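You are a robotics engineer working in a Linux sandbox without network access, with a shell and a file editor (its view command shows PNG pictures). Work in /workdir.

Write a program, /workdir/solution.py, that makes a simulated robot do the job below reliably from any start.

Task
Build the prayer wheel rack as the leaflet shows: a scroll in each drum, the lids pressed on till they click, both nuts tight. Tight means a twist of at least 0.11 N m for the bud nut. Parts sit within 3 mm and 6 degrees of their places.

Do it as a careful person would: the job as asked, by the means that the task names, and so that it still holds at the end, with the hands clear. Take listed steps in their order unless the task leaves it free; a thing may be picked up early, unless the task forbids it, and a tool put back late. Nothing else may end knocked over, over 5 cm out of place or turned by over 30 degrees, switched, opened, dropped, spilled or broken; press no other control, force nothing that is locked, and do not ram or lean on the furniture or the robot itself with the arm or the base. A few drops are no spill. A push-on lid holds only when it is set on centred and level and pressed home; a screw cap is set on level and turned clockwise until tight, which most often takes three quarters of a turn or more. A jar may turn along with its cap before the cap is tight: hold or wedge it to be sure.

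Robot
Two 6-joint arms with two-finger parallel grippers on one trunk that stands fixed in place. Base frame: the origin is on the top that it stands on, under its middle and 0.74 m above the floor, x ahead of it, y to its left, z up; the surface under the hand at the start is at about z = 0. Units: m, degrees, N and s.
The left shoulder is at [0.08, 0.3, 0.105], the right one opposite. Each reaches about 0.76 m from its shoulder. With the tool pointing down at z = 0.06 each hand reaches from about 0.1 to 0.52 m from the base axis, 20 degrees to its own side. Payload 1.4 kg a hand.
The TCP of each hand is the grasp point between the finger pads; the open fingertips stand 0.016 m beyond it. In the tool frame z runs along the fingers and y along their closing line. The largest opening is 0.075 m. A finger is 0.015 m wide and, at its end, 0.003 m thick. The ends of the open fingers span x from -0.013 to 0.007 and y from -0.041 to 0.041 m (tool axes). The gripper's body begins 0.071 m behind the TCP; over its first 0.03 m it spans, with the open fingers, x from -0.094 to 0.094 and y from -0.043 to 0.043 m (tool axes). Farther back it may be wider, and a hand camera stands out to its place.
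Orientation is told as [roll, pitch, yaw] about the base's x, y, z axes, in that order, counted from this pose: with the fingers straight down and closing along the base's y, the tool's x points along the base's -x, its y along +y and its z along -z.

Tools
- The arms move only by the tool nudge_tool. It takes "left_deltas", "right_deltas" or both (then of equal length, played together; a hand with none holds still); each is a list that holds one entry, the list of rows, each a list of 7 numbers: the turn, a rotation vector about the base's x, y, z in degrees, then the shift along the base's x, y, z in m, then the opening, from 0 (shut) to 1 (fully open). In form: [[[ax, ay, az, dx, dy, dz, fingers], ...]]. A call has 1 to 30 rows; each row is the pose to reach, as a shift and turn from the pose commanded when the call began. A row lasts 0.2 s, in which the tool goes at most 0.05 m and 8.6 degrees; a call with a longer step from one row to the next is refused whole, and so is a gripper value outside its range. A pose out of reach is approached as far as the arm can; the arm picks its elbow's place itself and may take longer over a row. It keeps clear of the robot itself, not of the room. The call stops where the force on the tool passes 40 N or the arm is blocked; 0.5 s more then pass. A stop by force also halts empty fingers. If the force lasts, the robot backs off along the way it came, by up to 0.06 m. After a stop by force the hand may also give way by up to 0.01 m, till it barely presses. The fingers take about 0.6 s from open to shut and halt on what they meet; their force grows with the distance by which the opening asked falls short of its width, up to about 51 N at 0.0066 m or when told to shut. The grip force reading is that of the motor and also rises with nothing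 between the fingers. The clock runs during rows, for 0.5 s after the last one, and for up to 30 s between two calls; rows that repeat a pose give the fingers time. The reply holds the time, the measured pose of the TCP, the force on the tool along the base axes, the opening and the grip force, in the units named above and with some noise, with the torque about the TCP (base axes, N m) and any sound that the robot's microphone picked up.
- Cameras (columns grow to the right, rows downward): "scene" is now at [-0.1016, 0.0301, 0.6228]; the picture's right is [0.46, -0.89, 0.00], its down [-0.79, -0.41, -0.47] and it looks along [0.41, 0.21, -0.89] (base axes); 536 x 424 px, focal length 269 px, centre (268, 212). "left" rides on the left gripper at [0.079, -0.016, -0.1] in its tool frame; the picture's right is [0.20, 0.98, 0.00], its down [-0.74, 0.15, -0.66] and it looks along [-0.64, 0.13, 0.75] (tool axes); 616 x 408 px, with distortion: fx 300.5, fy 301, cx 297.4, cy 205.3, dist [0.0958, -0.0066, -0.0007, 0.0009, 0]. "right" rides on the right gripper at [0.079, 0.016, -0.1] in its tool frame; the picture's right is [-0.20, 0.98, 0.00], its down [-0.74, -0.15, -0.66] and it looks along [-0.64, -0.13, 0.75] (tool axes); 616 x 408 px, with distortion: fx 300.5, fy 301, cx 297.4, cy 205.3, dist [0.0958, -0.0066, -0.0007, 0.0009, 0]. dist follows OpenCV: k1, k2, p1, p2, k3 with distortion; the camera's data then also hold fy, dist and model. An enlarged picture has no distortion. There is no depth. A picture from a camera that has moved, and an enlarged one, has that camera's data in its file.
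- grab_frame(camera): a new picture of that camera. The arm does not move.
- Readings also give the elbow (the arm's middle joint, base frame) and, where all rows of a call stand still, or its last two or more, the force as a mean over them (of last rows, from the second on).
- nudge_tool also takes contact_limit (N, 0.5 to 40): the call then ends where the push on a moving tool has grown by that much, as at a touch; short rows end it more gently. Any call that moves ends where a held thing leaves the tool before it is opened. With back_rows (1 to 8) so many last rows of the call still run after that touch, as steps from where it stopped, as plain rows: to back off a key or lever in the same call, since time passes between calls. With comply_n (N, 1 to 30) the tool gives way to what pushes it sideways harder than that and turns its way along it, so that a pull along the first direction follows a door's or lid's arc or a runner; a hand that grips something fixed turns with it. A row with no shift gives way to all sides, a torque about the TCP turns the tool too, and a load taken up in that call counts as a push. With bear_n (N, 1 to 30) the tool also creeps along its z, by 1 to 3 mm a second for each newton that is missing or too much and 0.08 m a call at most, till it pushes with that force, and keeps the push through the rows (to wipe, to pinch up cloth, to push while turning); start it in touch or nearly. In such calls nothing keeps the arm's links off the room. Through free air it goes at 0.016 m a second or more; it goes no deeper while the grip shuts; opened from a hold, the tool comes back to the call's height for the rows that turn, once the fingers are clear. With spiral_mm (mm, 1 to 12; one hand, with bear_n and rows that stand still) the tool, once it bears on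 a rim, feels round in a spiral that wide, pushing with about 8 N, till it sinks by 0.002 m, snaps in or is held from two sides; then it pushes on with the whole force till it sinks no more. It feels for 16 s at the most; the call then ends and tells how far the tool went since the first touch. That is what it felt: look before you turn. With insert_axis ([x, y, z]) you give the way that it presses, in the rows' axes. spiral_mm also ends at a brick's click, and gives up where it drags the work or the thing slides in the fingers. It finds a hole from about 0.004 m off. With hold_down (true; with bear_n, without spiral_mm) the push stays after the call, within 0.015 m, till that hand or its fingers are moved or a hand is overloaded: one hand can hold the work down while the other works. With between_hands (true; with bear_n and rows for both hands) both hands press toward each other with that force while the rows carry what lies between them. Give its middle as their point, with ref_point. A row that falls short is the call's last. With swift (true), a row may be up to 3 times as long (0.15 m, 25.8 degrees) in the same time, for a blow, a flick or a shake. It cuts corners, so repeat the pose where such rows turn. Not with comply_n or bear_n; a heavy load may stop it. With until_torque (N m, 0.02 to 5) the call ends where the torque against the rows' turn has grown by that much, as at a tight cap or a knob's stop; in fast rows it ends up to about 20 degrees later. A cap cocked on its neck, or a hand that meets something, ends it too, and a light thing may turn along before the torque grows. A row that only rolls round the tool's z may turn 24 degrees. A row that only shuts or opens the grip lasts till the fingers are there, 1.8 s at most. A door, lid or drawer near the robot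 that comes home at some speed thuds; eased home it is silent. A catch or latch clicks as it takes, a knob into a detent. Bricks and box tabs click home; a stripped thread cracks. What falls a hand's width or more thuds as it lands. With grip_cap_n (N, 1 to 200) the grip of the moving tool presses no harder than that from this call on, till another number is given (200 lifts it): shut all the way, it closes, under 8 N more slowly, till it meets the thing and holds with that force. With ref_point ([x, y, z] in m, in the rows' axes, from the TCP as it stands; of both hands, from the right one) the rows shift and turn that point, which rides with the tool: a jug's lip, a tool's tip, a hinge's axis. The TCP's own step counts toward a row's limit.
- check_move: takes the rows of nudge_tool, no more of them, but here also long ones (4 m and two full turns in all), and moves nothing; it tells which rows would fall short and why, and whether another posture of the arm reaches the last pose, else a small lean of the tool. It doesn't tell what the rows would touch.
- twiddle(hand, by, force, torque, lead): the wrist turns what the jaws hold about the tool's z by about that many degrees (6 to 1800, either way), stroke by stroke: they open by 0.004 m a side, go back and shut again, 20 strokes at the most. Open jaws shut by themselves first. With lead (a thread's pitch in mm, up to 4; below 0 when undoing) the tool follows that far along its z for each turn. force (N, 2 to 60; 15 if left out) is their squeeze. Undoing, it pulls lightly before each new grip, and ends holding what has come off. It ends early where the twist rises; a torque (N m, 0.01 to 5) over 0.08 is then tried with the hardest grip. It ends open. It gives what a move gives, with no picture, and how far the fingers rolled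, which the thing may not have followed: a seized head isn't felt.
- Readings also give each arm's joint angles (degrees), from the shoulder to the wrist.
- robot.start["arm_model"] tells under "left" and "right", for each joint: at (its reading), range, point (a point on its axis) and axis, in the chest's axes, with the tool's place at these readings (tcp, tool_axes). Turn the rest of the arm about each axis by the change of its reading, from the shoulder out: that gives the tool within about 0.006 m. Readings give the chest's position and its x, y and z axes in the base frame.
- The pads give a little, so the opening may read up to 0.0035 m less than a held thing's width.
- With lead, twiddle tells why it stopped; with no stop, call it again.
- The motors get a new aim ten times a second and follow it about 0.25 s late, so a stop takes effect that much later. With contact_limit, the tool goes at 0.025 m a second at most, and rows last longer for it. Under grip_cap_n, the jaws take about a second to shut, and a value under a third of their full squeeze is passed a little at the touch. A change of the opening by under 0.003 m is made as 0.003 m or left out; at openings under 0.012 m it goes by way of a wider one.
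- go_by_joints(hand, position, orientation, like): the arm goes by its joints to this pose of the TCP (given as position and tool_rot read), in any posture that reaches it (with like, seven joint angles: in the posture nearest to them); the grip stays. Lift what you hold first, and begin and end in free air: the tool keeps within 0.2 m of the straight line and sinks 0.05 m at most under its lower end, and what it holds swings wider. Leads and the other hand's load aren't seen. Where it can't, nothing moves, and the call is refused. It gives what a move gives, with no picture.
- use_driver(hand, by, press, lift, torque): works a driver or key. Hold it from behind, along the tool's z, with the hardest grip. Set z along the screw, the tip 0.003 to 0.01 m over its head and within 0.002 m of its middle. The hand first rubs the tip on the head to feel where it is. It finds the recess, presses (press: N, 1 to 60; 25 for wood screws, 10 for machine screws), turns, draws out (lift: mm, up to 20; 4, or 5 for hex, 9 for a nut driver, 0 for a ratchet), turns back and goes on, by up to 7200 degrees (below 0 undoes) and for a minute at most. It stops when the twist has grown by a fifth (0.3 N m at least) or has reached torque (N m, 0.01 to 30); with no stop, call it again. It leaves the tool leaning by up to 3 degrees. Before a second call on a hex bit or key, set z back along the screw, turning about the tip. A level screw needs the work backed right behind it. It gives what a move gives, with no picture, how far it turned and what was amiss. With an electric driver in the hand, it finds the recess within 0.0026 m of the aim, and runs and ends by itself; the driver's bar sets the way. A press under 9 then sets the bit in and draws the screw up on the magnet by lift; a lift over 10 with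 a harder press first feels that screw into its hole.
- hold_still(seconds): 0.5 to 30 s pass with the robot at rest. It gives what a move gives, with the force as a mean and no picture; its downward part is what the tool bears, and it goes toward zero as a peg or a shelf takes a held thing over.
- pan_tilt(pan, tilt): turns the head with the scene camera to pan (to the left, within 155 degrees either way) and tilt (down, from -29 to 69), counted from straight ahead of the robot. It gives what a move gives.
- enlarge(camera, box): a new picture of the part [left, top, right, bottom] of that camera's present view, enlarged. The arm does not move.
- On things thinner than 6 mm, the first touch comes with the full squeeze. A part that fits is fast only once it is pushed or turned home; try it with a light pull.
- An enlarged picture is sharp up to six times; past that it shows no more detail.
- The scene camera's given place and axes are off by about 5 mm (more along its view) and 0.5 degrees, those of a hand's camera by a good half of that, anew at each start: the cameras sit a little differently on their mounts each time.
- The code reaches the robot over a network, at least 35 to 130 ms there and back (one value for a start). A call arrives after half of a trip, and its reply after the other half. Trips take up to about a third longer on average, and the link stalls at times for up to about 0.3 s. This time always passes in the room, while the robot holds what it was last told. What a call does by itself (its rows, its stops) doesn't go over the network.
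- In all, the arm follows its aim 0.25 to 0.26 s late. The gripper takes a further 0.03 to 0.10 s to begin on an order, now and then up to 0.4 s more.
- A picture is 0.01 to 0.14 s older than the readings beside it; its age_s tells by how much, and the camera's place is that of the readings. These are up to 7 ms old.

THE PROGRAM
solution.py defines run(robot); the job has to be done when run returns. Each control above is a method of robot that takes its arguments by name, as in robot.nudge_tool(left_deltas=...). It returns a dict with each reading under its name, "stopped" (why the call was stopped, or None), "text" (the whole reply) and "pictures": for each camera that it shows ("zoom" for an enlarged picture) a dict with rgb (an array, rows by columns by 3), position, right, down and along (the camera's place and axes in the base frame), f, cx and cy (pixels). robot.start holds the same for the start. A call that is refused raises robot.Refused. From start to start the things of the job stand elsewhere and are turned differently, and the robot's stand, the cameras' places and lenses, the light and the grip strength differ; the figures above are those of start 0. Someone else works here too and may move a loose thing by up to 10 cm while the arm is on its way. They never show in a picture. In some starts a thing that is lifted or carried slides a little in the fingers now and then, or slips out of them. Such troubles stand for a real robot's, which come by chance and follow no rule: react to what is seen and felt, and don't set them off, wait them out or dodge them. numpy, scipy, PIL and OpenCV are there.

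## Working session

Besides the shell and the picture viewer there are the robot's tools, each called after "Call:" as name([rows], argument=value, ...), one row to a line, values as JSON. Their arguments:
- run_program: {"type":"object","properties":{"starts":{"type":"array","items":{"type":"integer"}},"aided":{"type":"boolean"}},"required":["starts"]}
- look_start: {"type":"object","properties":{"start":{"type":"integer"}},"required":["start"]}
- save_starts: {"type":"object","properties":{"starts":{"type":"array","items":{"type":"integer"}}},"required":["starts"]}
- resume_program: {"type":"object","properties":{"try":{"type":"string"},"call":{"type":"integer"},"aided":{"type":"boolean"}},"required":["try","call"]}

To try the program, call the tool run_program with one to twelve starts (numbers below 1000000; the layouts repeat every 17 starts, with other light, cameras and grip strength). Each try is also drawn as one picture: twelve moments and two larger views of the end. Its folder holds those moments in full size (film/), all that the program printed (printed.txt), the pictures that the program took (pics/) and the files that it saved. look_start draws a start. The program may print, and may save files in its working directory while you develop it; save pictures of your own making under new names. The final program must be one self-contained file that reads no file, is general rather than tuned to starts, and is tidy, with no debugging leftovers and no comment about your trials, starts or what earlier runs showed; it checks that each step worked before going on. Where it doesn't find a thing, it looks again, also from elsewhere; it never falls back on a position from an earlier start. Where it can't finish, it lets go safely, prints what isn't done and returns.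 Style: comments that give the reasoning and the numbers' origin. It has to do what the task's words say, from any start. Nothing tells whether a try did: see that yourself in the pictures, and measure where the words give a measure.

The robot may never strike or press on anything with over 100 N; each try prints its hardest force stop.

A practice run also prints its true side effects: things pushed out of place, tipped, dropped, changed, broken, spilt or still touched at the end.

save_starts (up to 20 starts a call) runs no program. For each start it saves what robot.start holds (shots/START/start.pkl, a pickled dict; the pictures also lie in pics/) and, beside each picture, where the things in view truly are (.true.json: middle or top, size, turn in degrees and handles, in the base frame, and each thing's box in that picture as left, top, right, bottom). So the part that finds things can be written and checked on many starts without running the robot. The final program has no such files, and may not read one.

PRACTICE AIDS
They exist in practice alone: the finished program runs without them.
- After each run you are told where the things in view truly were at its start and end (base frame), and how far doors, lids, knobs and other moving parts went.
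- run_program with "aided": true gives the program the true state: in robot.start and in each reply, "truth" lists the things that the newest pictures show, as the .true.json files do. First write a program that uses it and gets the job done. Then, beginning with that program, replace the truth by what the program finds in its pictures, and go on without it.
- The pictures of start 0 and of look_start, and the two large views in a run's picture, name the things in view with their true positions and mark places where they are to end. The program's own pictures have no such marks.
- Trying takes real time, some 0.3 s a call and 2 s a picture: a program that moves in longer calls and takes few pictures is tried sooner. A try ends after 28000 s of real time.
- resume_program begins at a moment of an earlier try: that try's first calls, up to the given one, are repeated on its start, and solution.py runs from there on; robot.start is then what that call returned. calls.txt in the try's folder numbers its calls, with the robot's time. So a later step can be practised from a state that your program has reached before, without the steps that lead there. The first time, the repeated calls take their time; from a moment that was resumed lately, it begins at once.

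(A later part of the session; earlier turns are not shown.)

```bash
cd /workdir; cat src/c_*.py src/d_*.py
```

```text
# ---------------------------------------------------------------------------------------------
# The things of the job and the robot's body, in mm. The sizes were measured by fitting these very
# shapes to close pictures. A model's origin is the middle of its underside.
# ---------------------------------------------------------------------------------------------

SPINDLES, STUDS = (-76, 0, 76), (-128, 128)
SPINDLE_TOP, STUD_TOP = 118, 131
NUT_ENTERS = 3.8  # how far a nut goes over its stud before the thread has to be turned
PRESSES = (8, 14, 20, 26, 31, 36)  # N; a lid takes 5 to 25, and the joints' friction some more
TURNS = 9  # at most; at a pitch of 1 mm the rest of the way takes about six
TIGHT = 0.19  # N m: the 0.11 that is asked for, and more than twice the readings' noise on top

SHAPES = {
    "stand": [Box((0, 0, 13.85), (290, 83.8, 24.3), bevel=2)]
    + [Box((x, 0, 66.25), (22.3, 22.3, 80.5), bevel=2) for x in STUDS]
    + [Turned([(2.7, 106.5), (2.7, 128.8), (1.6, 130.3)], "steel", x) for x in STUDS]
    + [Turned([(2.55, 26), (2.55, 114.8), (0.8, 117.7)], "steel", x, pitch=3) for x in SPINDLES],
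    "bush": [Turned([(10, 0), (10, 9)], "gold", pitch=1.2), Ring(4, 9)],
    "drum": [Turned([(26.85, 40.5), (26.85, 45.9), (25.75, 48.4)], "copper", bore=23.5),
             Turned([(25.35, 0), (26.85, 2.2), (26.85, 8)], "copper", bore=23.5),
             Turned([(25.75, 8), (25.75, 40.5)], "copper", bore=23.5), Ring(23.55, 48.4)],
    "scroll": [Turned([(18.3, 0), (19.35, 1), (19.35, 36.1), (18, 37.4)], "gold"), Ring(3.45, 35.5)],
    "lid": [Turned([(26.95, 5.5), (26.95, 8.9), (9, 13.4)], "gold"), Turned([(22.1, 0), (23.3, 5.5)], "gold"),
            Turned([(9, 9), (9, 25), (7.65, 26)], "plain", pitch=1.5), Ring(3, 26)],
    "rail": [Box((0, 0, 7.5), (290.3, 30.2, 15))] + [Ring(3.3, 15, x) for x in SPINDLES]
    + [Ring(3.7, 15, x) for x in STUDS],
    "nut": [Turned([(10.4, 0), (12.95, 3.2), (12.9, 11.8), (5.4, 21.8), (0.65, 27.3)], "gold", pitch=1.5)],
}


class Kind:
    """How one kind of part is held and where it goes. Lengths are given in mm, the grip in N."""

    def __init__(self, name, places, seat, height, width, low, pad, grip):
        self.name, self.places, self.grip = name, places, grip
        self.seat, self.height = seat * MM, height * MM  # its underside on the stand; its height
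        self.width, self.low = width * MM, low * MM  # width where it is held; fingertips' height
        self.pad = np.array([pad[0], 0, pad[1]]) * MM  # the point of the pads that meets its axis
        self.tip = (STUD_TOP if places == STUDS or name == "rail" else SPINDLE_TOP) * MM


# In the leaflet's order. Drum and scroll are held high, so that they hang plumb and the scroll can
# be let well into its drum; a lid is held by its knob.
KINDS = {kind.name: kind for kind in (
    Kind("bush", SPINDLES, 26, 9, 20, 2.5, (-1, 11), 20),
    Kind("drum", SPINDLES, 35, 48, 52, 27, (-5, 5), 30),
    Kind("scroll", SPINDLES, 38.2, 37, 38, 24, (-2, 10), 12),
    Kind("lid", SPINDLES, 77, 26, 18, 15.5, (-1, 11), 30),
    Kind("rail", (0,), 106.4, 15, 30, 3, (-2, 10), 45),
    Kind("nut", STUDS, 121.4, 27, 25.5, 3, (-1, 11), 40))}


def assembly(done):
    """The stand's shapes with those of the finished parts, given as (name, place). The rail serves
    as a landmark too; the others only hide things, for the drums' bright bands mislead a fit."""
    shapes = list(SHAPES["stand"])
    for name, place in done:
        if ({"bush": "drum", "scroll": "lid"}.get(name), place) not in done:  # else it is covered
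            for shape in map(copy.copy, SHAPES[name]):
                shape.centre = shape.centre + (place * MM, 0, KINDS[name].seat)
                shape.colour = shape.colour if name == "rail" else None
                shapes.append(shape)
    return shapes


OPEN = 0.075
FINGER = [(15.5, -5.4, 5.5, 0, 2.8), (2.5, -17.5, 5.6, 0, 5.0), (-11.6, -30.1, 5.6, 0.85, 7.55),
          (-40.5, -56.7, 5.5, 2.7, 19.8), (-62, -85, 5.5, 3.5, 29)]


def finger_shapes(width):
    wedges = [Wedge(FINGER[i:i + 2], width, side, "black" if i < 3 else None)
              for side in (-1, 1) for i in range(4)]
    return wedges + [Box((-38, 0, -80), (106, 70 + width / MM, 40), None)]


def chain(start, end, radius, count):
    """Balls (x, y, z, radius) along a line."""
    return np.c_[np.linspace(start, end, count), np.full(count, radius)]


def hand_balls(hand, width):
    """The hand as balls in tool axes. Their radii include a margin that grows away from the tips."""
    balls, table = [], np.array(FINGER)[::-1]
    for z in (15.5, 9, 2.5, -4, -11.6, -19, -26, -33, -40.5, -51, -62):
        back, front, _, thick = (np.interp(z, table[:, 0], table[:, k]) for k in range(1, 5))
        for side in (-1, 1):
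            y = side * (width / 2 / MM + thick / 2)
            inset = min(thick / 2, (front - back) / 4)
            balls.append(chain((back + inset, y, z), (front - inset, y, z), thick / 2 + 0.5,
                               2 + int((front - back) / max(thick, 9))))
    balls += [chain((x, -36, -84), (x, 36, -84), 17, 5) for x in (-84, -64, -44, -24, -4)]
    balls += [chain((-44, 0, -120), (-44, 0, -165), 38, 3), chain((15, 0, -125), (65, 0, -115), 12, 4),
              [(89, -16 * SIDE[hand], -111, 25)]]  # motor, the camera's stalk, the camera
    return np.vstack(balls) * MM


def part_balls(name):
    if name == "rail":
        return np.vstack([chain((-138, y, 7.5), (138, y, 7.5), 8.5, 15) for y in (-7, 7)]) * MM
    kind = KINDS[name]
    r = 0.027 if name == "lid" else kind.width / 2
    return np.array([(r * np.cos(a), r * np.sin(a), z, MM) for a in np.radians(range(0, 360, 45))
                     for z in (0, min(kind.height, r))] + [(0, 0, 0, MM)])


# The robot's own body, as large as it is taken to be by check_move, to whose answers these numbers
# were fitted: the arms' feet and columns, and the head's post, which leans back from the origin.
FEET = [Box((60, y, 0), (62, 203, 114), bevel=15) for y in (-300, 300)]
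FIXED_BALLS = np.vstack([(60, y, z, r) for y in (-300, 300) for z, r in ((45, 34), (99, 56))]
                        + [chain((16, 0, 50), (-150, 0, 440), 22, 17), chain((-16, 0, 0), (-16, 0, 27), 58, 2)]) * MM


def link_balls(hand, q):
    """Balls for the upper arm (the first six), forearm and wrist; q may be an array of postures."""
    shoulder, elbow, pitch, yaw, tool = links(hand, q)
    pieces = [(shoulder, chain((-8, 0, 40), (-8, 0, 264), 41, 6)), (elbow, chain((-55, 0, 14), (-40, 0, 75), 48, 2)),
              (elbow, chain((-32, 0, 120), (0, 0, 252), 45, 4)), (yaw, chain((0, 0, 0), (0, 0, 0), 45, 1))]
    return np.concatenate([carried(T, balls * MM) for T, balls in pieces], -2)


def carried(T, balls):
    points = apply(T, balls[:, :3])
    return np.concatenate([points, np.broadcast_to(balls[:, 3:], points.shape[:-1] + (1,))], -1)


# ---------------------------------------------------------------------------------------------
# What is known only roughly: joint zeros, camera mounts and the things' poses share one Kalman
# filter, so that every picture improves both the things' places and the arm that took it.
# ---------------------------------------------------------------------------------------------

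class Setback(Exception):
    """A step didn't work out; the job looks again and tries anew."""


class Belief:
    def __init__(self):
        self.x, self.P = np.zeros(0), np.zeros((0, 0))

    def add(self, cov):
        slot = len(self.x) + np.arange(len(cov))
        self.x, self.P = np.pad(self.x, (0, len(cov))), np.pad(self.P, (0, len(cov)))
        self.loosen(slot, cov)
        return slot

    def loosen(self, slot, cov, keep=1.0):
        """Keep that share of what is known about these numbers, and add new doubt."""
        keep = keep * np.ones(len(slot))
        self.x[slot] *= keep
        self.P[slot] *= keep[:, None]
        self.P[:, slot] *= keep
        self.P[np.ix_(slot, slot)] += cov

    def predict(self, pose, slots):
        """For a function that gives a pose: its value, its slope and its covariance."""
        T, J, tiny = pose(), np.zeros((6, len(self.x))), 1e-5
        for i in np.unique(slots):
            self.x[i] += tiny
            J[:, i] = gap(T, pose()) / tiny
            self.x[i] -= tiny
        return T, J, J @ self.P @ J.T + spread(0.03, 0.1)

    def learn(self, pose, J, before, T, after):
        """Take in that this pose, expected with covariance before, is T with covariance after."""
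        gain = self.P @ J.T @ inv(before)
        for _ in range(3):  # repeated, since the first errors are too large for one linear step
            self.x += gain @ gap(pose(), T)
        self.P -= gain @ (before - after) @ gain.T
        self.P = (self.P + self.P.T) / 2

    def impose(self, pose, slots, T, cov):
        """Take in that a pose is T, to within the covariance cov."""
        prior, J, before = self.predict(pose, slots)
        after = inv(inv(before) + inv(cov))
        self.learn(pose, J, before, prior @ step(after @ inv(cov) @ gap(prior, T)), after)


def on_table(mm, degrees=0.1):
    """Covariance of something that stands flat, its place and heading known that well."""
    return spread((0.1, 0.1, degrees), (mm, mm, 0.15))


class Thing:
    """A rigid thing whose pose is given in that of its carrier: the table, the stand or an arm."""

    def __init__(self, belief, name, pose, cov):
        self.belief, self.name, self.shapes = belief, name, SHAPES[name]
        self.kind, self.size = KINDS.get(name), 0.16 if name in ("stand", "rail") else 0.045
        self.carrier, self.anchor, self.slot = None, pose, belief.add(cov)
        self.place = None  # where on the stand it sits
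        # Highlights lead a fit astray alike in every picture: in tilt (rad) and in distance (as a
        # share of it), and most of all on the small, faceted nut.
        shine = {"nut": 1, "stand": 0.005, "rail": 0.005}.get(name, 0.17)
        self.bias = belief.add(np.diag([0.05, 0.05, 0.022]) ** 2 * shine ** 2)

    def local(self):
        return self.anchor @ step(self.belief.x[self.slot])

    def pose(self):
        return self.carrier.pose() @ self.local() if self.carrier else self.local()

    def seen(self, camera):
        """Its pose before a camera as a fit would find it."""
        middle, (roll, pitch, far) = shift(z=self.kind.height / 2 if self.kind else 0), self.belief.x[self.bias]
        T = inv(camera) @ self.pose() @ middle @ step([roll, pitch, 0, 0, 0, 0])
        return shift(*far * T[:3, 3]) @ T @ inv(middle)

    def slots(self):
        return np.r_[self.slot, self.carrier.slots()] if self.carrier else self.slot

    def put(self, carrier, local, cov):
        self.carrier, self.anchor = carrier, local
        self.belief.loosen(self.slot, cov, keep=0)


# Friction lets each joint trail its command by LAG degrees, and by LOADED more for each metre of
# lever that the arm's weight has on it (both measured by reversing). The joints' stiffness, in
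# N m per radian, comes from the force readings with the fingers on the table.
LAG, LOADED = np.array([0.4, 0.2, 0.2, 0.85, 0.8, 0.85]), np.array([0, 3.6, 3.6, 2.2, 1.5, 0])
STIFFNESS = np.array([80, 80, 80, 10, 10, 10])
# What an arm's readings leave out, as standard deviations (from pictures of a known thing in many
# postures). Fixed: the joints' zeros (degrees), their sag (degrees per metre of lever) and a shift
# of the tool (m). Changing as the arm moves: the joints' play (degrees) and a further drift (m).
ZERO, SAG, OFFSET = np.array([1.5, 2.5, 3, 4, 3, 3]), np.full(4, 4.0), np.full(3, 0.03)
PLAY, DRIFT = np.array([0.22, 0.12, 0.12, 0.2, 0.25, 0.3]), np.full(3, 0.002)


class Arm:
    """One arm. Postures q are motor readings; poses are where the tool is believed to be truly."""

    def __init__(self, rig, hand):
        self.rig, self.belief, self.hand = rig, rig.belief, hand
        # The fingertips are read to some millimetres in front of the arm, whatever the joints' errors.
        front = inverse(hand, shift(0.35, 0.3 * SIDE[hand], 0.1) @ DOWN)
        cov = np.diag(np.r_[ZERO, SAG, OFFSET, PLAY, DRIFT] ** 2)
        H = jacobian(hand, front)[3:] @ np.radians(self.effects(front))
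        self.unknown = cov - cov @ H.T @ inv(H @ cov @ H.T + np.eye(3) * 0.007 ** 2) @ H @ cov
        self.slot = self.belief.add(self.unknown)
        self.mount = self.belief.add(spread(0.35, (2.5, 2.5, 4)))
        self.q, self.load, self.opening, self.lag = None, None, 1.0, np.zeros((2, 6))
        self.aim, self.shunned = None, []  # the pose it is working at, and those at which that failed
        self.take(rig.robot.start)
        self.command, self.told, self.adrift = self.q.copy(), self.reading, False
        self.lens = inv(self.reading) @ View(rig.robot.start["pictures"][hand]).told

    def take(self, reply):
        """Take over the readings of a reply."""
        j, side = reply[self.hand + "_joint angles"], SIDE[self.hand]
        q = np.array([-side * j[0], j[1], j[3], j[4], side * (j[5] - 90), side * j[6]])
        self.reading = shift(*reply[self.hand + "_position"])
        self.reading[:3, :3] = Rotation.from_euler(
            "xyz", reply[self.hand + "_tool_rot"], degrees=True).as_matrix() @ DOWN[:3, :3]
        if self.q is not None and np.abs(q - self.q).max() > 0.15:
            moved = np.abs(q - self.q)
            keep = np.exp(-np.r_[moved / 10, np.full(3, (norm(moved) / 50) ** 1.5)])
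            fresh = np.r_[PLAY, DRIFT] ** 2 * (1 - keep ** 2) + np.r_[np.minimum(moved, 0.6 * PLAY), 0, 0, 0] ** 2
            self.belief.loosen(self.slot[-9:], np.diag(fresh), keep)
        self.q, self.here, self.width = q, self.effects(q), reply[self.hand + "_gripper_width"]
        self.force, self.torque = np.array(reply[self.hand + "_ft_force"]), np.array(reply[self.hand + "_torque"])

    def levers(self, q):
        """For each joint, the lever that the weight of the arm beyond it has on it."""
        points = [T[..., :3, 3] for T in links(self.hand, q)]
        axes = jacobian(self.hand, q)[..., :3, :]
        levers = [(np.cross(UP, np.mean(points[i + 1:], 0) - points[i]) * axes[..., i + 1]).sum(-1) for i in range(4)]
        return np.stack([0 * levers[0], *levers, 0 * levers[0]], -1)

    def leads(self, q):
        """By how much a command has to lead each joint to turn it down (first row) or up."""
        levers = self.levers(q)
        half = LAG + LOADED * np.abs(levers)
        return np.array([-half, half]) - 0.2 * LOADED * levers + self.lag

    def effects(self, q):
        """How many degrees each joint truly differs from its reading, per unit of each unknown."""
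        J = jacobian(self.hand, q)
        Jt, sags = np.swapaxes(J, -1, -2), self.levers(q)[..., None, 1:5]
        shifts = np.degrees(np.linalg.solve(Jt @ J + np.eye(6) * 0.03 ** 2, Jt[..., 3:]))
        own = np.broadcast_to(np.eye(6), J.shape)
        return np.concatenate([own, own[..., 1:5] * sags, shifts, own, shifts], -1)

    def true(self, q):
        return q + self.effects(q) @ self.belief.x[self.slot]

    def pose(self):
        return forward(self.hand, self.q + self.here @ self.belief.x[self.slot])

    def slots(self):
        return self.slot

    def balls(self):
        return np.vstack([link_balls(self.hand, self.true(self.q)),
                          carried(self.pose(), hand_balls(self.hand, self.width))])

    def posture(self, T):
        """The readings at which the tool truly is at T (or at each of an array of poses)."""
        wanted = inverse(self.hand, T)
        fine = np.isfinite(wanted).all(-1)
        q = wanted[fine]
        for _ in range(5 if len(q) else 0):
            q = q + wanted[fine] - self.true(q)
        wanted[fine] = q
        return wanted

    def rows(self, commands):
        poses = forward(self.hand, commands)
        turns = Rotation.from_matrix(poses[:, :3, :3] @ self.told[:3, :3].T).as_rotvec(degrees=True)
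        return [np.c_[turns, poses[:, :3, 3] - self.told[:3, 3], np.full(len(poses), self.opening)].tolist()]

    def spaced(self, postures, stride=0.047, degrees=8.2, start=None):
        """The postures, with as many between them as keep each row within these steps."""
        out = [self.command if start is None else start]
        for q in postures:
            for count in itertools.count(1):
                way = np.linspace(out[-1], q, count + 1)
                T = forward(self.hand, way)
                turned = Rotation.from_matrix(T[1:, :3, :3] @ T[:-1, :3, :3].transpose(0, 2, 1)).magnitude()
                if norm(np.diff(T[:, :3, 3], axis=0), axis=1).max() <= stride and turned.max() <= np.radians(degrees):
                    break
            out += list(way[1:])
        return np.array(out[1:])

    def reachable(self, commands):
        """How many of these commands the robot would carry out before it has to keep clear of itself."""
        reply = self.rig.call("check_move", **{self.hand + "_deltas": self.rows(commands)})
        short = re.search(r"fall short: row (\d+)", reply["text"])
        if short: log("SHORT", self.hand, len(commands), commands[int(short[1]) - 1], reply["text"][:200])  #DEV
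        return int(short[1]) - 1 if short else len(commands)

    def nudge(self, commands, **options):
        reply = self.rig.call("nudge_tool", **{self.hand + "_deltas": self.rows(commands)}, **options)
        self.command, self.told = commands[-1], forward(self.hand, commands[-1])
        if reply["stopped"]:
            self.lose_track()
            raise Setback(f"the {self.hand} arm stopped: {reply['stopped']}")

    def send(self, commands, **options):
        """Give joint commands as rows, as far as the robot can follow them; tells if it could. A row
        that fell short would leave it unknown from which pose the next ones count."""
        commands = self.spaced(np.clip(commands, LIMITS[0] + 0.3, LIMITS[1] - 0.3))
        for part in np.array_split(commands, (len(commands) + 29) // 30):
            count = self.reachable(part)
            if count:
                self.nudge(part[:count], **options)
            if count < len(part):
                return False
        return True

    def lose_track(self):
        """Rows count from the last command, and a call that ends early leaves that near the tool."""
        self.command, self.told, self.adrift = self.q.copy(), self.reading, True

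    def regain_track(self):
        """A move by joints goes to an absolute pose, so that the command is known again."""
        if self.adrift:
            T = forward(self.hand, self.q)
            angles = Rotation.from_matrix((T @ DOWN)[:3, :3]).as_euler("xyz", degrees=True)
            self.command, self.told, self.adrift = self.q.copy(), T, False
            self.rig.call("go_by_joints", hand=self.hand, position=T[:3, 3].tolist(), orientation=angles.tolist())
            log("regained", self.hand, self.command - self.q)  #DEV

    def follow(self, path, learn=0.35, **options):
        """Pass through postures. Each joint's command leads by its friction lag, so that it arrives.
        In free air the lags are corrected by the share learn of what is left, and a path that can't
        be followed is a Setback. With learn = 0 the arm may meet something, and goes as far as it can."""
        within = np.logical_and.accumulate(room_in_joints(np.array(path)) > 0)
        if learn and not within.all():
            raise Setback("a pose is out of reach")
        path = np.vstack([self.q, np.array(path)[within]])
        lead, commands, way, true = self.command - self.q, [self.command], np.zeros(6), self.true(path)
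        for i in range(1, len(path)):
            ahead = true[i:] - true[i - 1]
            far = np.abs(ahead) > 0.12  # a joint with less to go is better left where it sticks
            first = np.sign(ahead[far.argmax(0), range(6)]) * far.any(0)
            way = np.where(first != 0, first, way)
            lead = np.where(way == 0, lead, np.where(way > 0, *self.leads(path[i])[::-1]))
            commands.append(path[i] + lead - np.where(way != 0, 0, true[i] - true[0]))
        whole = self.send(commands[1:] + commands[-1:], **options)
        left = path[-1] - self.q
        log("follow", self.hand, "miss", -left, "mm", (forward(self.hand, self.q) - forward(self.hand, path[-1]))[:3, 3] / MM, "way", way, "" if whole and within.all() else "CUT")  #DEV
        if learn:
            error = gap(forward(self.hand, self.q), forward(self.hand, path[-1]))
            if not whole or norm(error[:3]) > np.radians(4) or norm(error[3:]) > 0.02:
                raise Setback(f"the {self.hand} arm fell short")
            for j in np.flatnonzero((true[-1] - true[max(len(true) - 3, 0)]) * way > 0.45):
                side = int(way[j] > 0)
                self.lag[side, j] = np.clip(self.lag[side, j] + learn * np.clip(left[j], -1, 1), -0.8, 0.8)

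    def line(self, goal, stride=0.012, learn=0.35):
        """Take the tool straight to a pose, by that far a row."""
        start = self.pose()
        d = gap(start, goal)
        count = int(max(norm(d[3:]) / stride, norm(d[:3]) / (3 * stride))) + 1
        self.follow(self.posture(np.array([start @ step(d * t) for t in np.linspace(0, 1, count + 1)[1:]])), learn)

    def swing(self, postures):
        """Go through postures by the joints, easing off at the end so as not to overshoot."""
        path = self.spaced(postures, 0.04, 7.5, self.q)
        last = np.vstack([self.q, path])[-2]
        self.follow(np.vstack([path[:-1], last + 0.6 * (path[-1] - last), path[-1]]))

    def settle(self, goal):
        """Arrive at a pose to about 0.5 mm. Small steps are lost in the friction, so the tool backs
        off upward and comes in with every joint turning, each the way it goes on as the tool sinks."""
        q, above = self.posture(np.array([goal, shift(z=5 * MM) @ goal]))
        side = np.where(np.abs(above - q) > 0.05, np.sign(above - q), np.where(self.command > self.q, -1, 1))
        back = side * np.maximum(np.abs(above - q), 0.6)
        self.follow([q + back, q + back, q + back / 2, q], learn=0.6)

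    def bearing(self, q, point, force):
        """What has to be added to a command for a point of the tool to bear down with that force."""
        lever = forward(self.hand, self.true(q))[..., :3, :3] @ point
        wrench = -force * np.concatenate([np.cross(lever, UP), UP + 0 * lever], -1)
        return np.degrees((wrench[..., None] * jacobian(self.hand, self.true(q))).sum(-2) / STIFFNESS)

    def set_fingers(self, width, force=None):
        """Open to a width, or with a width of 0 grip with that force."""
        self.opening = min(width / OPEN, 1.0)
        self.nudge(self.command[None], **({"grip_cap_n": force} if force else {}))
```

```bash
cd /workdir; cat src/e_*.py
```

```text
# ---------------------------------------------------------------------------------------------
# Looking: finding the things, keeping track of them, and mapping what else stands on the table
# ---------------------------------------------------------------------------------------------

CELL = 0.01
GRID = np.stack([*np.meshgrid(np.arange(-0.35, 0.95, CELL), np.arange(-1.1, 1.1, CELL), indexing="ij"),
                 np.zeros((130, 220))], -1)
ROUND = ("bush", "nut", "scroll", "lid", "drum")
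FOUND = 0.42  # the share of its outline by which a thing counts as seen; 0.6 to 0.9 is usual
# How far a thing may have moved since it was last seen; the smaller doubts are tried first.
ON_TABLE = (on_table(0.3), on_table(4, 1.5), on_table(40, 10))
IN_HAND = (spread((0.15, 0.3, 0.1), 0.15), spread((1.5, 6, 1), (4, 1, 4)), spread((3, 20, 2), (10, 1.5, 10)))


def from_bases(P):
    """Distance on the table to the nearer arm's base."""
    return np.hypot(P[..., 0] - 0.06, np.abs(P[..., 1]) - 0.3)


def disc(radius):
    return cv2.getStructuringElement(cv2.MORPH_ELLIPSE, (2 * int(radius) + 1,) * 2)


def silhouette(view, shapes, T):
    mask = np.zeros(view.size[::-1], np.uint8)
    for shape in shapes:
        points = apply(T, shape.outline(inv(T)[:3, 3])[0])
        points = points[points[:, 2] > 0.02]
        if len(points) > 2:
            uv = np.clip(view.project(points), -3000, 3000)
            cv2.fillConvexPoly(mask, cv2.convexHull(np.round(uv).astype(np.int32)), 1)
    return mask


class Rig:
    """The robot with what is known about it and about the table."""

    def __init__(self, robot):
        self.robot, self.belief = robot, Belief()
        self.arms = [Arm(self, hand) for hand in SIDE]
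        self.head_mount = self.belief.add(spread(0.5, (5, 5, 8)))
        self.pan, self.heard, self.chance = None, "", np.random.default_rng(0)
        self.stand, self.things, self.done = None, [], []
        self.bare, self.covered, self.searched = np.zeros((3,) + GRID.shape[:2], bool)
        self.map_clutter()

    def call(self, name, **arguments):
        reply = getattr(self.robot, name)(**arguments)
        count_call(name, reply)  #DEV
        self.heard += str(reply.get("heard", ""))
        for arm in self.arms if "left_position" in reply else ():
            arm.take(reply)
        return reply

    def loose(self, name=None):
        return [t for t in self.things if t.kind and not t.carrier and name in (None, t.name)]

    def seated(self, name):
        return [t for t in self.things if t.name == name and t.carrier is self.stand]

    def missing(self, name):
        return len(self.open_places(name)) > sum(t.name == name for t in self.things)

    def open_places(self, name):
        return [place for place in KINDS[name].places if (name, place) not in self.done]

    def finish(self, part):
        """From now on a part counts as a piece of the stand."""
        self.things.remove(part)
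        self.done.append((part.name, part.place))
        self.stand.shapes = assembly(self.done)

    def picture(self, arm=None, box=None):
        """A view from that arm's camera (or the scene camera). It holds until the robot moves."""
        name = arm.hand if arm else "scene"
        view = View(self.call("enlarge", camera=name, box=box)["pictures"]["zoom"] if box else
                    self.call("grab_frame", camera=name)["pictures"][name])
        view.arm, x = arm, lambda: self.belief.x
        if arm:
            view.slots = np.r_[arm.slots(), arm.mount]
            view.camera = lambda: arm.pose() @ arm.lens @ step(x()[arm.mount])
        else:
            view.slots, view.camera = self.head_mount, lambda: view.told @ step(x()[self.head_mount])
        balls = [FIXED_BALLS] + [a.balls() if a is not arm else link_balls(a.hand, a.true(a.q))[:6] for a in self.arms]
        balls = carried(inv(view.camera()), np.vstack(balls))
        balls = balls[np.argsort(-balls[:, 2])]
        for (u, v), (_, _, depth, radius) in zip(view.project(balls[:, :3]), balls):
            if depth > 1.5 * radius and abs(u) + abs(v) < 5000:
                cv2.circle(view.robot, (int(u), int(v)), int(view.f[0] * radius / depth), depth, -1)
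        return view

    def closer(self, view, point, size):
        """The view enlarged to that far round a point, or the view itself where that gains little."""
        p = apply(inv(view.camera()), point)
        half = np.maximum(view.f[1] * size * norm(p) / p[2] ** 2 / view.size[1], 1 / 12) * view.size
        if p[2] < 0.05 or half[0] > 0.3 * view.size[0]:
            return view
        middle = np.clip(view.project(p), half + 1, view.size - half - 1)
        return self.picture(view.arm, [int(v) for v in np.r_[middle - half, middle + half]])

    def screens(self, view, T, size, but=None):
        """What may hide something of that size at T before the camera."""
        to_camera, found = inv(view.camera()), []
        for thing in self.things:
            pose = to_camera @ thing.pose()
            apart = norm(unit(pose[:3, 3]) - unit(T[:3, 3]))
            if thing is not but and apart < 1.2 * (size / norm(T[:3, 3]) + thing.size / norm(pose[:3, 3])):
                found.append((pose, thing.shapes))
        if view.arm:
            found.append((to_camera @ view.arm.pose(), finger_shapes(view.arm.width)))
        return found

    def measure(self, view, shapes, pose, slots, others):
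        """Fit shapes to a view near where they are expected. Returns the share of their outline
        that was found (0 for a fit that can't be right), and what there is to learn from it."""
        prior, J, cov = self.belief.predict(pose, slots)

        def merit(found):
            d = gap(prior, found[0])
            return found[2] * min(found[3] / 40, 1) - 0.002 * d @ inv(cov) @ d

        best = fit(view, shapes, prior, prior, cov, others)
        blur = np.sqrt(np.trace(cov[3:, 3:])) * view.f[0] / norm(prior[:3, 3])  # in pixels
        for seed in range(int(np.clip(blur / 2.5, best[2] < 0.7, 4))):  # one search alone can go astray
            start = search(view, shapes, prior, 2 * cov, others, seed)
            best = max(best, fit(view, shapes, start, prior, cov, others), key=merit)
        T, after, share, count = best
        d = gap(prior, T)
        share *= min(count / 22, 1) * (d @ inv(cov) @ d < 36)
        show_fit(view, shapes, prior, T, others, cov, after, share, count, share > FOUND)  #DEV
        return share, (pose, J, cov, T, after)

    def observe(self, view, thing, *doubts):
        """Find a thing in a view, allowing in turn for its having shifted by each of the doubts.
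        A wider search finds false matches more easily, so it has to do clearly better."""
        def pose():
            return thing.seen(view.camera())

        others, known = self.screens(view, pose(), thing.size, thing), self.belief.P
        best = FOUND, known, None
        for level, doubt in enumerate(doubts or (0.0,)):
            if best[0] < 0.62:
                self.belief.P = known.copy()
                self.belief.loosen(thing.slot, doubt)
                share, lesson = self.measure(view, thing.shapes, pose, np.r_[view.slots, thing.slots(), thing.bias], others)
                if share > best[0] + (0.2 if best[2] else 0.12 * bool(level)):
                    best = share, self.belief.P, lesson
        self.belief.P = best[1]
        if best[2]:
            self.belief.learn(*best[2])
        return bool(best[2])

    def in_sight(self, view, thing):
        """Whether most of a thing's outline should show in a view."""
        T = inv(view.camera()) @ thing.pose()
        P, N, _ = outline(thing.shapes, T, self.screens(view, T, thing.size, thing))
        return T[2, 3] > 0.05 and in_pixels(view, T, P, N)[3].sum() > 0.6 * len(outline(thing.shapes, T)[0])

    def observe_fingers(self, view):
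        """The fingers in their own camera's picture tell how the camera sits on the hand."""
        arm = view.arm
        share, lesson = self.measure(view, finger_shapes(arm.width), lambda: inv(view.camera()) @ arm.pose(), arm.mount, ())
        if share > 0.6:
            self.belief.learn(*lesson)

    def explained(self, view, margin=3 * MM):
        """The pixels taken up by the robot and by the things already known, with a margin."""
        to_camera, mask = inv(view.camera()), view.robot < FAR
        for thing in self.things + [view.arm] * bool(view.arm):
            T = to_camera @ thing.pose()
            if T[2, 3] > 0.03:
                shapes = finger_shapes(thing.width) if thing is view.arm else thing.shapes
                mask |= cv2.dilate(silhouette(view, shapes, T), disc(1.5 + view.f[0] * margin / T[2, 3])) > 0
        return mask

    def likeness(self, view, shapes, pose, cov):
        """How well a model, searched for near a pose, matches: its score (0 if it doesn't) and pose."""
        camera = view.camera()
        prior = inv(camera) @ pose
        others = self.screens(view, prior, 0.16 if shapes[0].colour == "red" else 0.06)
        T, _, share, count = fit(view, shapes, search(view, shapes, prior, cov, others, count=240), prior, cov, others)
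        body = silhouette(view, [s for s in shapes if s.colour != "steel"], T)
        rim = cv2.dilate(body, disc(2 + view.f[0] * 4 * MM / T[2, 3])) > cv2.dilate(body, disc(1))
        body, rim = (body > 0) & view.fresh, rim & view.fresh
        if share < 0.45 or count < 0.55 * len(outline(shapes, T)[0]) or not body.any() or not rim.any():
            return 0, None
        material = view.maps[shapes[0].colour]
        fill, spill, wood = material[body].mean(), material[rim].mean(), view.maps["wood"][rim].mean()
        log("  like", [k for k in SHAPES if SHAPES[k] is shapes], (camera @ T)[:3, 3], "share %.2f fill %.2f spill %.2f wood %.2f" % (share, fill, spill, wood))  #DEV
        # A part is filled with its material and has table round it; the leaflet's drawings have paper.
        return (share + fill - 2 * spill if fill > 0.55 and spill < 0.35 and wood > 0.3 else 0), camera @ T

    def adopt(self, view, name, pose):
        flat = shift(*pose[:2, 3]) @ turn(2, heading(pose[:3, 0]))
        thing = Thing(self.belief, name, flat, on_table(15, 0.1 if name in ROUND else 3))
        if self.observe(view, thing):
            self.things.append(thing)
            self.stand = thing if name == "stand" else self.stand
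            log("found", name, thing.pose()[:3, 3], heading(thing.pose()[:3, 0]))  #DEV
            return True
        return False

    def find_lacquered(self, view, name):
        """Look for the stand or the rail: the red as seen from above is matched with a rectangle."""
        base = SHAPES[name][0]
        uv = view.project(apply(inv(view.camera()), GRID.reshape(-1, 3) + 1.5 * base.half[2] * UP))
        shown = view.inside(uv) & (sample((~self.explained(view)).astype(np.float32), uv) > 0.5)
        red = ((2 * sample(view.maps["red"], uv) - 1) * shown).reshape(GRID.shape[:2]).astype(np.float32)
        offsets, yaws, scores = np.mgrid[-20:21, -20:21].transpose(1, 2, 0) * CELL, np.arange(0, 180, 4), []
        for yaw in yaws:
            beyond = (np.abs(offsets @ turn(2, yaw)[:2, :2]) - base.half[:2]).max(-1)
            inner, band = ramp(beyond, CELL / 2, -CELL / 2), (beyond > CELL) & (beyond < 3 * CELL)
            scores.append(cv2.filter2D(red, -1, inner / inner.sum() - 0.5 * band / band.sum()))
        scores = np.array(scores) * (from_bases(GRID) < 0.8)
        for _ in range(3):
            k, i, j = np.unravel_index(scores.argmax(), scores.shape)
            if scores[k, i, j] < 0.4:
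                break
            close = self.closer(view, GRID[i, j] + 0.03 * UP, 0.2)
            close.fresh = ~self.explained(close)
            score, pose = self.likeness(close, SHAPES[name], shift(*GRID[i, j]) @ turn(2, yaws[k]),
                                        spread((0.7, 0.7, 4), (25, 15, 6)))
            if score and self.adopt(close, name, pose):
                return
            scores[:, norm(GRID - GRID[i, j], axis=-1) < 0.06] = 0

    def scan(self, view):
        """Bring the list of things in line with a view: drop what has gone, add what is new."""
        to_camera = inv(view.camera())
        for part in self.loose():
            T = to_camera @ part.pose()
            P = outline(part.shapes, T, self.screens(view, T, part.size, part))[0]
            points = apply(T, 0.6 * P + 0.2 * part.kind.height * UP)
            uv = view.project(points)
            uv = uv[view.shows(uv, points[:, 2])]
            if len(uv) > 0.7 * len(outline(part.shapes, T)[0]):
                slack = disc(view.f[0] * 6 * MM / T[2, 3])
                if sample(cv2.dilate(view.maps[part.shapes[0].colour], slack), uv).mean() < 0.25:
                    log("gone", part.name, part.pose()[:3, 3])  #DEV
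                    self.things.remove(part)
        for name in ("stand", "rail"):
            if not any(t.name == name for t in self.things) and (self.stand or name == "stand"):
                self.find_lacquered(view, name)
        tried = []
        while True:
            brass = ((view.maps["copper"] > 0.3) & ~self.explained(view)).astype(np.uint8)
            _, _, stats, middles = cv2.connectedComponentsWithStats(brass)
            for area, middle in sorted(zip(stats[1:, 4], map(tuple, middles[1:])), reverse=True):
                point = view.on_level(view.camera(), np.array(middle), 0.012)
                if point is None or from_bases(point) > 0.85 or any(norm(point - p) < 0.012 for p in tried):
                    continue
                # A bush, the smallest part, shows some 300 square mm; the largest about ten times that.
                if 80 < area * (apply(to_camera, point)[2] / view.f[0] / MM) ** 2 < 12000 and area >= 3:
                    tried.append(point)
                    if self.identify(self.closer(view, point, 0.06), point):
                        break
            else:
                return

    def identify(self, view, point):
        """Try each kind of round part at a spot of brass colour, and adopt the best that matches."""
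        view.fresh, eye, matches = ~self.explained(view, MM), view.camera()[:3, 3], []
        for name in ROUND:
            centre = eye + (point - eye) * (eye[2] - KINDS[name].height / 2) / (eye[2] - point[2])
            matches.append((*self.likeness(view, SHAPES[name], shift(*centre[:2]),
                                           spread((0.7, 0.7, 0.1), (10, 10, 2))), name))
        score, pose, name = max(matches, key=lambda match: match[0])
        return score > 1.0 and self.adopt(view, name, pose)

    def note_table(self, view):
        """Note where a view shows bare table, and where something that isn't of the job covers it."""
        points = apply(inv(view.camera()), GRID)
        uv = view.project(points)
        near = cv2.dilate(self.explained(view, 8 * MM).astype(np.uint8), disc(0.03 * view.f[0]))
        shown = view.inside(uv) & (points[..., 2] > 0.05)
        wood = sample(view.maps["wood"], uv) > 0.5
        self.bare |= shown & wood
        self.searched |= shown & wood
        self.covered |= shown & ~wood & (sample(near, uv) == 0)
        self.map_clutter()

    def map_clutter(self):
        """Signed distance to the nearest patch that was never seen bare (jars, leaflet, walls)."""
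        clutter = cv2.morphologyEx((self.covered & ~self.bare).astype(np.uint8), cv2.MORPH_OPEN, disc(1))
        clutter = cv2.morphologyEx(clutter, cv2.MORPH_CLOSE, disc(2))
        outside, inside = (np.minimum(cv2.distanceTransform(m, cv2.DIST_L2, 5), 50) for m in (1 - clutter, clutter))
        self.clutter = (outside - inside) * CELL - CELL

    def from_clutter(self, P):
        """Clearance of points from the clutter. Its height isn't seen: it is taken to be a jar's at
        the edge, and to rise steeply behind that, as the leaflet does."""
        d = sample(self.clutter, (P[..., 1::-1] - GRID[0, 0, 1::-1]) / CELL)
        return np.maximum(d, P[..., 2] - np.clip(0.115 - 3 * (d + 0.03), 0.115, 0.3))

    def overview(self, pan):
        """The scene camera's view at that pan, tilted so as to take in 0.1 to 1 m from the post."""
        if pan != self.pan:
            self.call("pan_tilt", pan=pan, tilt=58)
            self.pan = pan
        return self.picture()

    def survey(self):
        for pan in (60, 0, -60)[::1 if self.pan == 60 else -1]:
            view = self.overview(pan)
            if self.stand and self.in_sight(view, self.stand):
                # Seen from several pans, the stand also shows how the camera sits on the head.
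                self.observe(self.closer(view, apply(self.stand.pose(), 0.04 * UP), 0.2), self.stand, *ON_TABLE)
            self.scan(view)
            if self.stand:
                self.note_table(view)
```

```bash
cd /workdir; cat src/f_*.py
```

```text
# ---------------------------------------------------------------------------------------------
# Planning: which arm takes a part at which angle, and by which way it gets there
# ---------------------------------------------------------------------------------------------

YAWS = np.arange(0, 360, 12)
TILTS = (-36, -24, -12, 0, 10, 20, 30, 40, 48, 55)
DROPS = np.array([0, 4, 8, 12, 16, 20, 24, 28, 33, 40]) * MM
RELAY = 3.0  # what it costs to set a part down on the way, on the scale of the other costs


def apart(A, B):
    """For each set of balls in A, its least clearance from the balls B."""
    d = norm(A[..., :, None, :3] - B[..., None, :, :3], axis=-1) - A[..., :, None, 3] - B[..., None, :, 3]
    return d.min((-1, -2))


def from_body(hand, Q, balls):
    """For each posture, the clearance of forearm and hand (balls in tool axes) from the robot itself."""
    limbs, balls = link_balls(hand, Q), carried(forward(hand, Q), balls)
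    both = np.concatenate([balls, limbs[:, 6:]], 1)
    feet = np.min([foot.distance(both[..., :3]) for foot in FEET], 0) - both[..., 3]
    return np.min([feet.min(1), apart(both, FIXED_BALLS), apart(balls, limbs[:, :5])], 0)


def allowed(hand, Q, width):
    """The clearance from itself as the robot judges it: by its readings, and with 11 mm more round
    the fingers and the gripper's body."""
    balls = hand_balls(hand, width)[::-2]
    balls[:, 3] += 0.011 * (balls[:, 2] > -0.1)
    return from_body(hand, Q, balls)


def from_things(rig, balls, arm, skip):
    """For each set of balls, its clearance from the table and from what stands on it."""
    P, r = balls[..., :3], balls[..., 3]
    d = np.minimum(rig.from_clutter(P), P[..., 2] + 0.012 * (r < 3.5 * MM)) - r  # tips may skim the table
    for thing in rig.things:
        if thing is not skip and thing.carrier is not arm:
            pose = thing.pose()
            near = (norm(P - pose[:3, 3], axis=-1) - r < thing.size + 0.05) & (P[..., 2] - r < pose[2, 3] + 0.18)
            local = apply(inv(pose), P[near])
            d[near] = np.minimum(d[near], np.min([s.distance(local) for s in thing.shapes], 0) - r[near])
    return d.min(-1)


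def room(rig, arm, Q, width, load=None, skip=None):
    """For each posture, the least clearance of arm, hand and load (balls in tool axes) from all else."""
    if not 0 < len(Q) <= 200:  # in batches, to keep the arrays small
        return np.concatenate([[]] + [room(rig, arm, Q[i:i + 200], width, load, skip) for i in range(0, len(Q), 200)])
    true, balls = arm.true(Q), hand_balls(arm.hand, width)
    balls = balls if load is None else np.vstack([balls, load])
    tool = forward(arm.hand, true)
    both = np.concatenate([carried(tool, balls), link_balls(arm.hand, true)[:, 6:]], 1)
    least = np.min([from_things(rig, both, arm, skip), allowed(arm.hand, Q, width),
                    from_body(arm.hand, true, balls[::-2]) + 4 * MM], 0)
    other = next(a for a in rig.arms if a is not arm).balls()
    other = np.vstack([other[:13], other[13::10] + [0, 0, 0, 0.02]])
    other = other[norm(other[:, None, :3] - tool[:, :3, 3], axis=-1).min(1) < 0.35]
    return np.minimum(least, apart(both, other)) if len(other) else least


def lifted(arm, T, height):
    """Poses that far above T. Where the wrist can't keep the orientation up there, it leans outward."""
    out = shift(z=height) @ T
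    about = turn(2, heading(T[..., :3, 3] - base_of(arm.hand)))
    for lean in (4, 8, 14, 22, 32):
        short = room_in_joints(arm.posture(out)) < 3
        if not short.any():
            break
        leaning = about @ turn(1, -lean) @ inv(about) @ T
        leaning[..., :3, 3] = out[..., :3, 3]
        out = np.where(short[..., None, None], leaning, out)
    return out


def grasp(kind, tilt, along=0.0):
    """The tool's pose in an upright part's axes. The tips' lowest corner is at the kind's height."""
    R = pointing(0, tilt)
    lowest = apply(R, np.array([[FINGER[0][1], 0, FINGER[0][0]], [FINGER[0][2], 0, FINGER[0][0]]]) * MM)[:, 2].min()
    pad = apply(R, kind.pad)
    return shift(along - pad[0], 0, kind.low - lowest) @ R


def grasps(kind):
    """The ways to hold a kind of part, each with a cost: 20 degrees of tilt set the pads plumb."""
    alongs = (0, -0.03, 0.03) if kind.name == "rail" else (0,)
    return [(grasp(kind, tilt, along), ((tilt - 18) / 35) ** 2 + 30 * abs(along))
            for tilt in TILTS for along in alongs]


def headings(kind):
    return turn(2, (0, 180) if kind.name == "rail" else YAWS)


def open_width(kind):
    return min(kind.width + 0.022, OPEN)


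def posture_cost(Q):
    """Far from the joints' limits, with a straight wrist and with reach to spare is best, so that
    a part that sits a little off can still be lined up. Infinite where out of reach."""
    margin, spare = room_in_joints(Q), (UPPER_ARM + FOREARM) * np.radians(Q[..., 2] - ELBOW_BEND) ** 2 / 8
    cost = 2.5 * np.exp(-np.maximum(margin, 0) / 7) + 3 * np.exp(-spare / 0.012)
    return np.where(margin > 2, cost + (Q[..., 4] / 50) ** 2 + (Q[..., 5] / 130) ** 2, np.inf)


def pose_cost(arm, poses):
    """The postures for these poses, and their cost. What is like a pose that has failed costs more."""
    Q = arm.posture(poses)
    cost = posture_cost(Q)
    for T in arm.shunned:
        turned = 3 - (poses[:, :3, :3] * T[:3, :3]).sum((1, 2))  # about the angle squared
        cost += 2.5 * np.exp(-turned / 0.2 - (norm(poses[:, :2, 3] - T[:2, 3], axis=1) / 0.06) ** 2)
    return Q, cost


def tightness(clearance):
    return np.where(clearance > 0, 3 * np.exp(-np.maximum(clearance, 0) / 0.005), np.inf)


def blindness(rig, arm, Q, points, skip):
    """A cost for each posture in which something stands between the camera and its point."""
    eyes = (forward(arm.hand, arm.true(Q)) @ arm.lens)[:, :3, 3]
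    sight = points[:, None] + (eyes - points)[:, None] * np.linspace(0.15, 0.9, 12)[:, None]
    return 2.5 * ramp(from_things(rig, np.pad(sight, ((0, 0), (0, 0), (0, 1))), arm, skip), 0.008, -0.003)


def table_costs(rig, arm, kind, poses, skip=None):
    """What it costs to come down to each of these tool poses on the table with open fingers."""
    flat = poses.reshape(-1, 4, 4)
    Q, cost = pose_cost(arm, flat)
    fine = np.flatnonzero(np.isfinite(cost))
    top = arm.posture(lifted(arm, flat[fine], 0.06))
    fine, top = fine[room_in_joints(top) > 2], top[room_in_joints(top) > 2]
    total, both = np.full(len(flat), np.inf), (Q[fine], top)
    clear = np.minimum(*(room(rig, arm, q, open_width(kind), skip=skip) for q in both))
    blind = np.maximum(*(blindness(rig, arm, q, apply(flat[fine], kind.pad[None])[:, 0], skip) for q in both))
    total[fine] = cost[fine] + tightness(clear) + blind
    return total.reshape(poses.shape[:-2])


def seat_costs(rig, arm, kind, poses, skip=None):
    """For tool poses that hold a part on its seat: the cost, and how far above the seat the hand has
    to let go. Only bush, drum and scroll may slide the rest of the way."""
    flat, rise = poses.reshape(-1, 4, 4), kind.tip - kind.seat
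    cost = pose_cost(arm, shift(z=rise + 0.008) @ flat)[1]
    total, drop = np.full(len(flat), np.inf), np.zeros(len(flat))
    for height in DROPS if kind.name in ("bush", "drum", "scroll") else DROPS[:1]:
        fine = np.flatnonzero(cost + 60 * height < total)
        Q = arm.posture(shift(z=height) @ flat[fine])
        fine, Q = fine[room_in_joints(Q) > 2], Q[room_in_joints(Q) > 2]
        here = cost[fine] + 60 * height + 0.5 * tightness(room(rig, arm, Q, kind.width + 0.007, skip=skip) - MM)
        if kind.name == "lid" and len(Q):  # the commands that press it home have to be allowed too
            Q = Q + arm.bearing(Q, kind.pad, PRESSES[-1])
            here += 3 * ramp(np.minimum(allowed(arm.hand, Q, kind.width) / MM, 3 * room_in_joints(Q)), 12, -12)
        drop[fine[here < total[fine]]] = height
        total[fine] = np.minimum(total[fine], here)
    return total.reshape(poses.shape[:-2]), drop.reshape(poses.shape[:-2])


def free_spots(rig, part):
    """Poses on bare table between the arms where a part can be set down to be taken anew."""
    known = np.array([t.pose()[:2, 3] for t in rig.things] + [base_of(hand)[:2] for hand in SIDE], np.float32)
    hull, outline_balls, found = cv2.convexHull(known), part_balls(part.name), []
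    bare = cv2.erode(cv2.morphologyEx(rig.bare.astype(np.uint8), cv2.MORPH_CLOSE, disc(4)), disc(3))
    yaws = range(0, 180, 30) if part.name == "rail" else (0,)
    for x, y, yaw in itertools.product(np.arange(0.12, 0.44, 0.03), np.arange(-0.24, 0.25, 0.03), yaws):
        T = shift(x, y) @ turn(2, yaw)
        P = apply(T, outline_balls[:, :3])
        if cv2.pointPolygonTest(hull, (x, y), True) > -0.05 and sample(bare, (P[:, 1::-1] - GRID[0, 0, 1::-1]) / CELL).all():
            found.append((T, P))
    P = np.array([P for _, P in found]).reshape(len(found), -1, 3)
    gaps = [s.distance(apply(inv(t.pose()), P)).min(1) for t in rig.things if t is not part for s in t.shapes[:1]]
    gaps += [s.distance(P).min(1) for s in FEET] + [rig.from_clutter(P).min(1)]
    score = np.minimum(np.min(gaps, 0), 0.06) - 0.1 * np.array([abs(T[1, 3]) + abs(T[0, 3] - 0.25) for T, _ in found])
    spots = []
    for i in np.argsort(-score):
        if np.min(gaps, 0)[i] > 0.02 and all(norm(found[i][0] - T) > 0.07 for T in spots) and len(spots) < 8:
            spots.append(found[i][0])
    return spots


def seat_of(rig, kind, place):
    return rig.stand.pose() @ shift(place * MM, 0, kind.seat)


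def choose(rig, parts, places):
    """Which of these parts goes on next, and how: (part, place, arm, hold, facing, spot). The tool's
    pose in the part's axes is facing @ hold; spot is where to hand it on, if one hold won't do."""
    kind = parts[0].kind
    holds, liking = map(np.array, zip(*grasps(kind)))

    def on_table_at(pose, part):  # by arm, hold and facing
        return np.array([table_costs(rig, arm, kind, pose @ headings(kind) @ holds[:, None], part) for arm in rig.arms])

    takes = [on_table_at(part.pose(), part) + liking[:, None] for part in parts]
    gives = [np.array([seat_costs(rig, arm, kind, seat_of(rig, kind, place) @ headings(kind) @ holds[:, None])[0].min(1)
                       for arm in rig.arms]) for place in places]
    direct = np.array([[(take + give[..., None]).min() for give in gives] for take in takes])
    relayed = np.array([[take.min() + (give + liking).min() + RELAY for give in gives] for take in takes])
    costs = np.minimum(np.minimum(direct, relayed), 99)
    count = min(costs.shape)
    pairs = min((list(zip(p, s)) for p in itertools.combinations(range(len(parts)), count)
                 for s in itertools.permutations(range(len(places)), count)), key=lambda pairs: sum(costs[p] for p in pairs))
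    i, j = min(pairs, key=lambda pair: costs[pair])
    options = [(takes[i] + gives[j][..., None], None)]
    for spot in free_spots(rig, parts[i]) if relayed[i, j] < direct[i, j] else ():
        there = on_table_at(spot, parts[i]).min(2)
        options.append((takes[i] + there[..., None] + (there + liking + gives[j]).min() + RELAY, spot))
    total, spot = min(options, key=lambda option: option[0].min())
    a, g, h = np.unravel_index(total.argmin(), total.shape)
    log("PLAN", kind.name, parts[i].pose()[:3, 3], places[j], rig.arms[a].hand, "grasp", g, "facing", h, "cost %.2f take %.2f give %.2f" % (total.min(), takes[i].min(), gives[j].min()), None if spot is None else spot[:2, 3])  #DEV
    if not np.isfinite(total.min()):
        raise Setback(f"no arm can take the {kind.name} to its place")
    return parts[i], places[j], rig.arms[a], holds[g], headings(kind)[h], spot


def choose_hold(rig, part):
    """The arm, the hold and the facing with which to grip a part where it sits on the stand."""
    holds, liking = map(np.array, zip(*grasps(part.kind)))
    poses = part.pose() @ headings(part.kind) @ holds[:, None]
    costs = np.array([seat_costs(rig, arm, part.kind, poses, part)[0] + liking[:, None] for arm in rig.arms])
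    if not np.isfinite(costs.min()):
        raise Setback(f"no arm can get at the {part.name}")
    a, g, h = np.unravel_index(costs.argmin(), costs.shape)
    return rig.arms[a], holds[g], headings(part.kind)[h]


def choose_stroke(rig, nut):
    """The arm, the hold and the clockwise run of facings with which to turn a nut on its stud."""
    yaws, options = -np.arange(0, 360, 7.5), []
    for arm, (hold, liking) in itertools.product(rig.arms, grasps(nut.kind)):
        Q, cost = pose_cost(arm, nut.pose() @ turn(2, yaws) @ hold)
        fine = np.isfinite(cost)
        cost[fine] += liking + tightness(room(rig, arm, Q[fine], open_width(nut.kind), skip=nut))
        for count in (25, 21, 17, 13, 9, 6):
            mean = np.mean([np.roll(cost, -k) for k in range(count)], 0)
            options.append((mean.min() + 25 / count, arm, hold, yaws[mean.argmin()] + yaws[:count]))
    cost, *choice = min(options, key=lambda option: option[0])
    log("STROKE", choice[0].hand, "cost %.2f" % cost, choice[2][[0, -1]], "tilt %.0f" % np.degrees(np.arccos(-choice[1][2, 2])))  #DEV
    if not np.isfinite(cost):
        raise Setback("no arm can turn the nut")
    return choice


def tucked(arm, base):
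    """A posture drawn in toward the arm's base, the fingertips well above the stand and the jars."""
    place = shift(*base_of(arm.hand)[:2]) @ turn(2, base) @ shift(0.23, 0, 0.21)
    return inverse(arm.hand, place @ pointing(0, 22))


def travel(rig, arm, goal):
    """Go to a posture by the way that best combines shortness and clearance. The ways tried first
    lead up and in from both ends; if none of them is clear, their corners are varied at random."""
    if room_in_joints(goal) < 0:
        raise Setback("a pose is out of reach")
    arm.regain_track()
    load = carried(arm.load.local(), part_balls(arm.load.name)) if arm.load else None
    width, escapes, rated = max(arm.width, arm.opening * OPEN), [], []
    for q in (arm.q, goal):
        T = forward(arm.hand, arm.true(q))
        high, home = arm.posture(lifted(arm, T, max(0.19 - T[2, 3], 0.02))), tucked(arm, q[0])
        escapes.append([[], [home]] + [[high], [high, home]] * bool(room_in_joints(high) > 2))
    ways = [out + back[::-1] + [goal] for out in escapes[0] for back in escapes[1]]
    ends = room(rig, arm, np.array([arm.q, goal]), width, load)
    for _ in range(5):
        for way in ways:
            path = arm.spaced(way, 0.025, 10, arm.q)
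            clear = room(rig, arm, path, width, load)
            cost = 0.04 * len(path) + np.exp(-np.maximum(clear, -0.03) / 0.012).sum() + 30 * (clear.min() < 0)
            rated.append((cost, clear.min(), way, path))
        rated.sort(key=lambda entry: entry[0])
        for cost, least, way, path in [entry for entry in rated if entry[1] > min(*ends, 0.006) - 0.003][:3]:
            probe = path[np.linspace(0, len(path) - 1, min(len(path), 30)).astype(int)]
            log("travel", arm.hand, "try", _, "rows", len(path), "room %.3f" % least, ends, goal)  #DEV
            if least > min(ends[0], 0) - 0.004 and arm.reachable(probe) == len(probe):
                return arm.swing(way)
        ways = [[np.clip(q + rig.chance.normal(size=6) * 15, LIMITS[0] + 8, LIMITS[1] - 8)
                 for q in way[:-1] or [(arm.q + goal) / 2]] + [goal] for _, _, way, _ in rated[:4] * 5]
    raise Setback(f"no clear way for the {arm.hand} arm")


def park(rig, arm):
    """Draw an arm in and turn it outward, as far as what stands beside the table allows."""
    Q = np.array([tucked(arm, outward * SIDE[arm.hand]) for outward in (60, 45, 30, 15, 0)])
    goal = Q[np.argmax(np.minimum(room(rig, arm, Q, OPEN), 0.03))]
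    if np.abs(arm.q - goal).max() > 3:
        travel(rig, arm, goal)


def outlooks(rig, arm, point, distances, margin):
    """Postures from which the hand's camera sees a point above the fingers in its picture."""
    aims = [apply(arm.lens, d * unit(np.array([0, -0.3, 1]))) for d in distances]
    poses = np.array([shift(*point) @ pointing(YAWS, tilt) @ shift(*-aim)
                      for tilt in range(-30, 50, 10) for aim in aims]).reshape(-1, 4, 4)
    Q = arm.posture(poses)
    Q = Q[(room_in_joints(Q) > 5) & (np.abs(Q[:, 4]) < 45) & (np.abs(Q[:, 0]) < 110)]
    clear = room(rig, arm, Q, OPEN)
    return Q[clear > np.clip(0.75 * clear.max(initial=0), 0.02, margin)]
```

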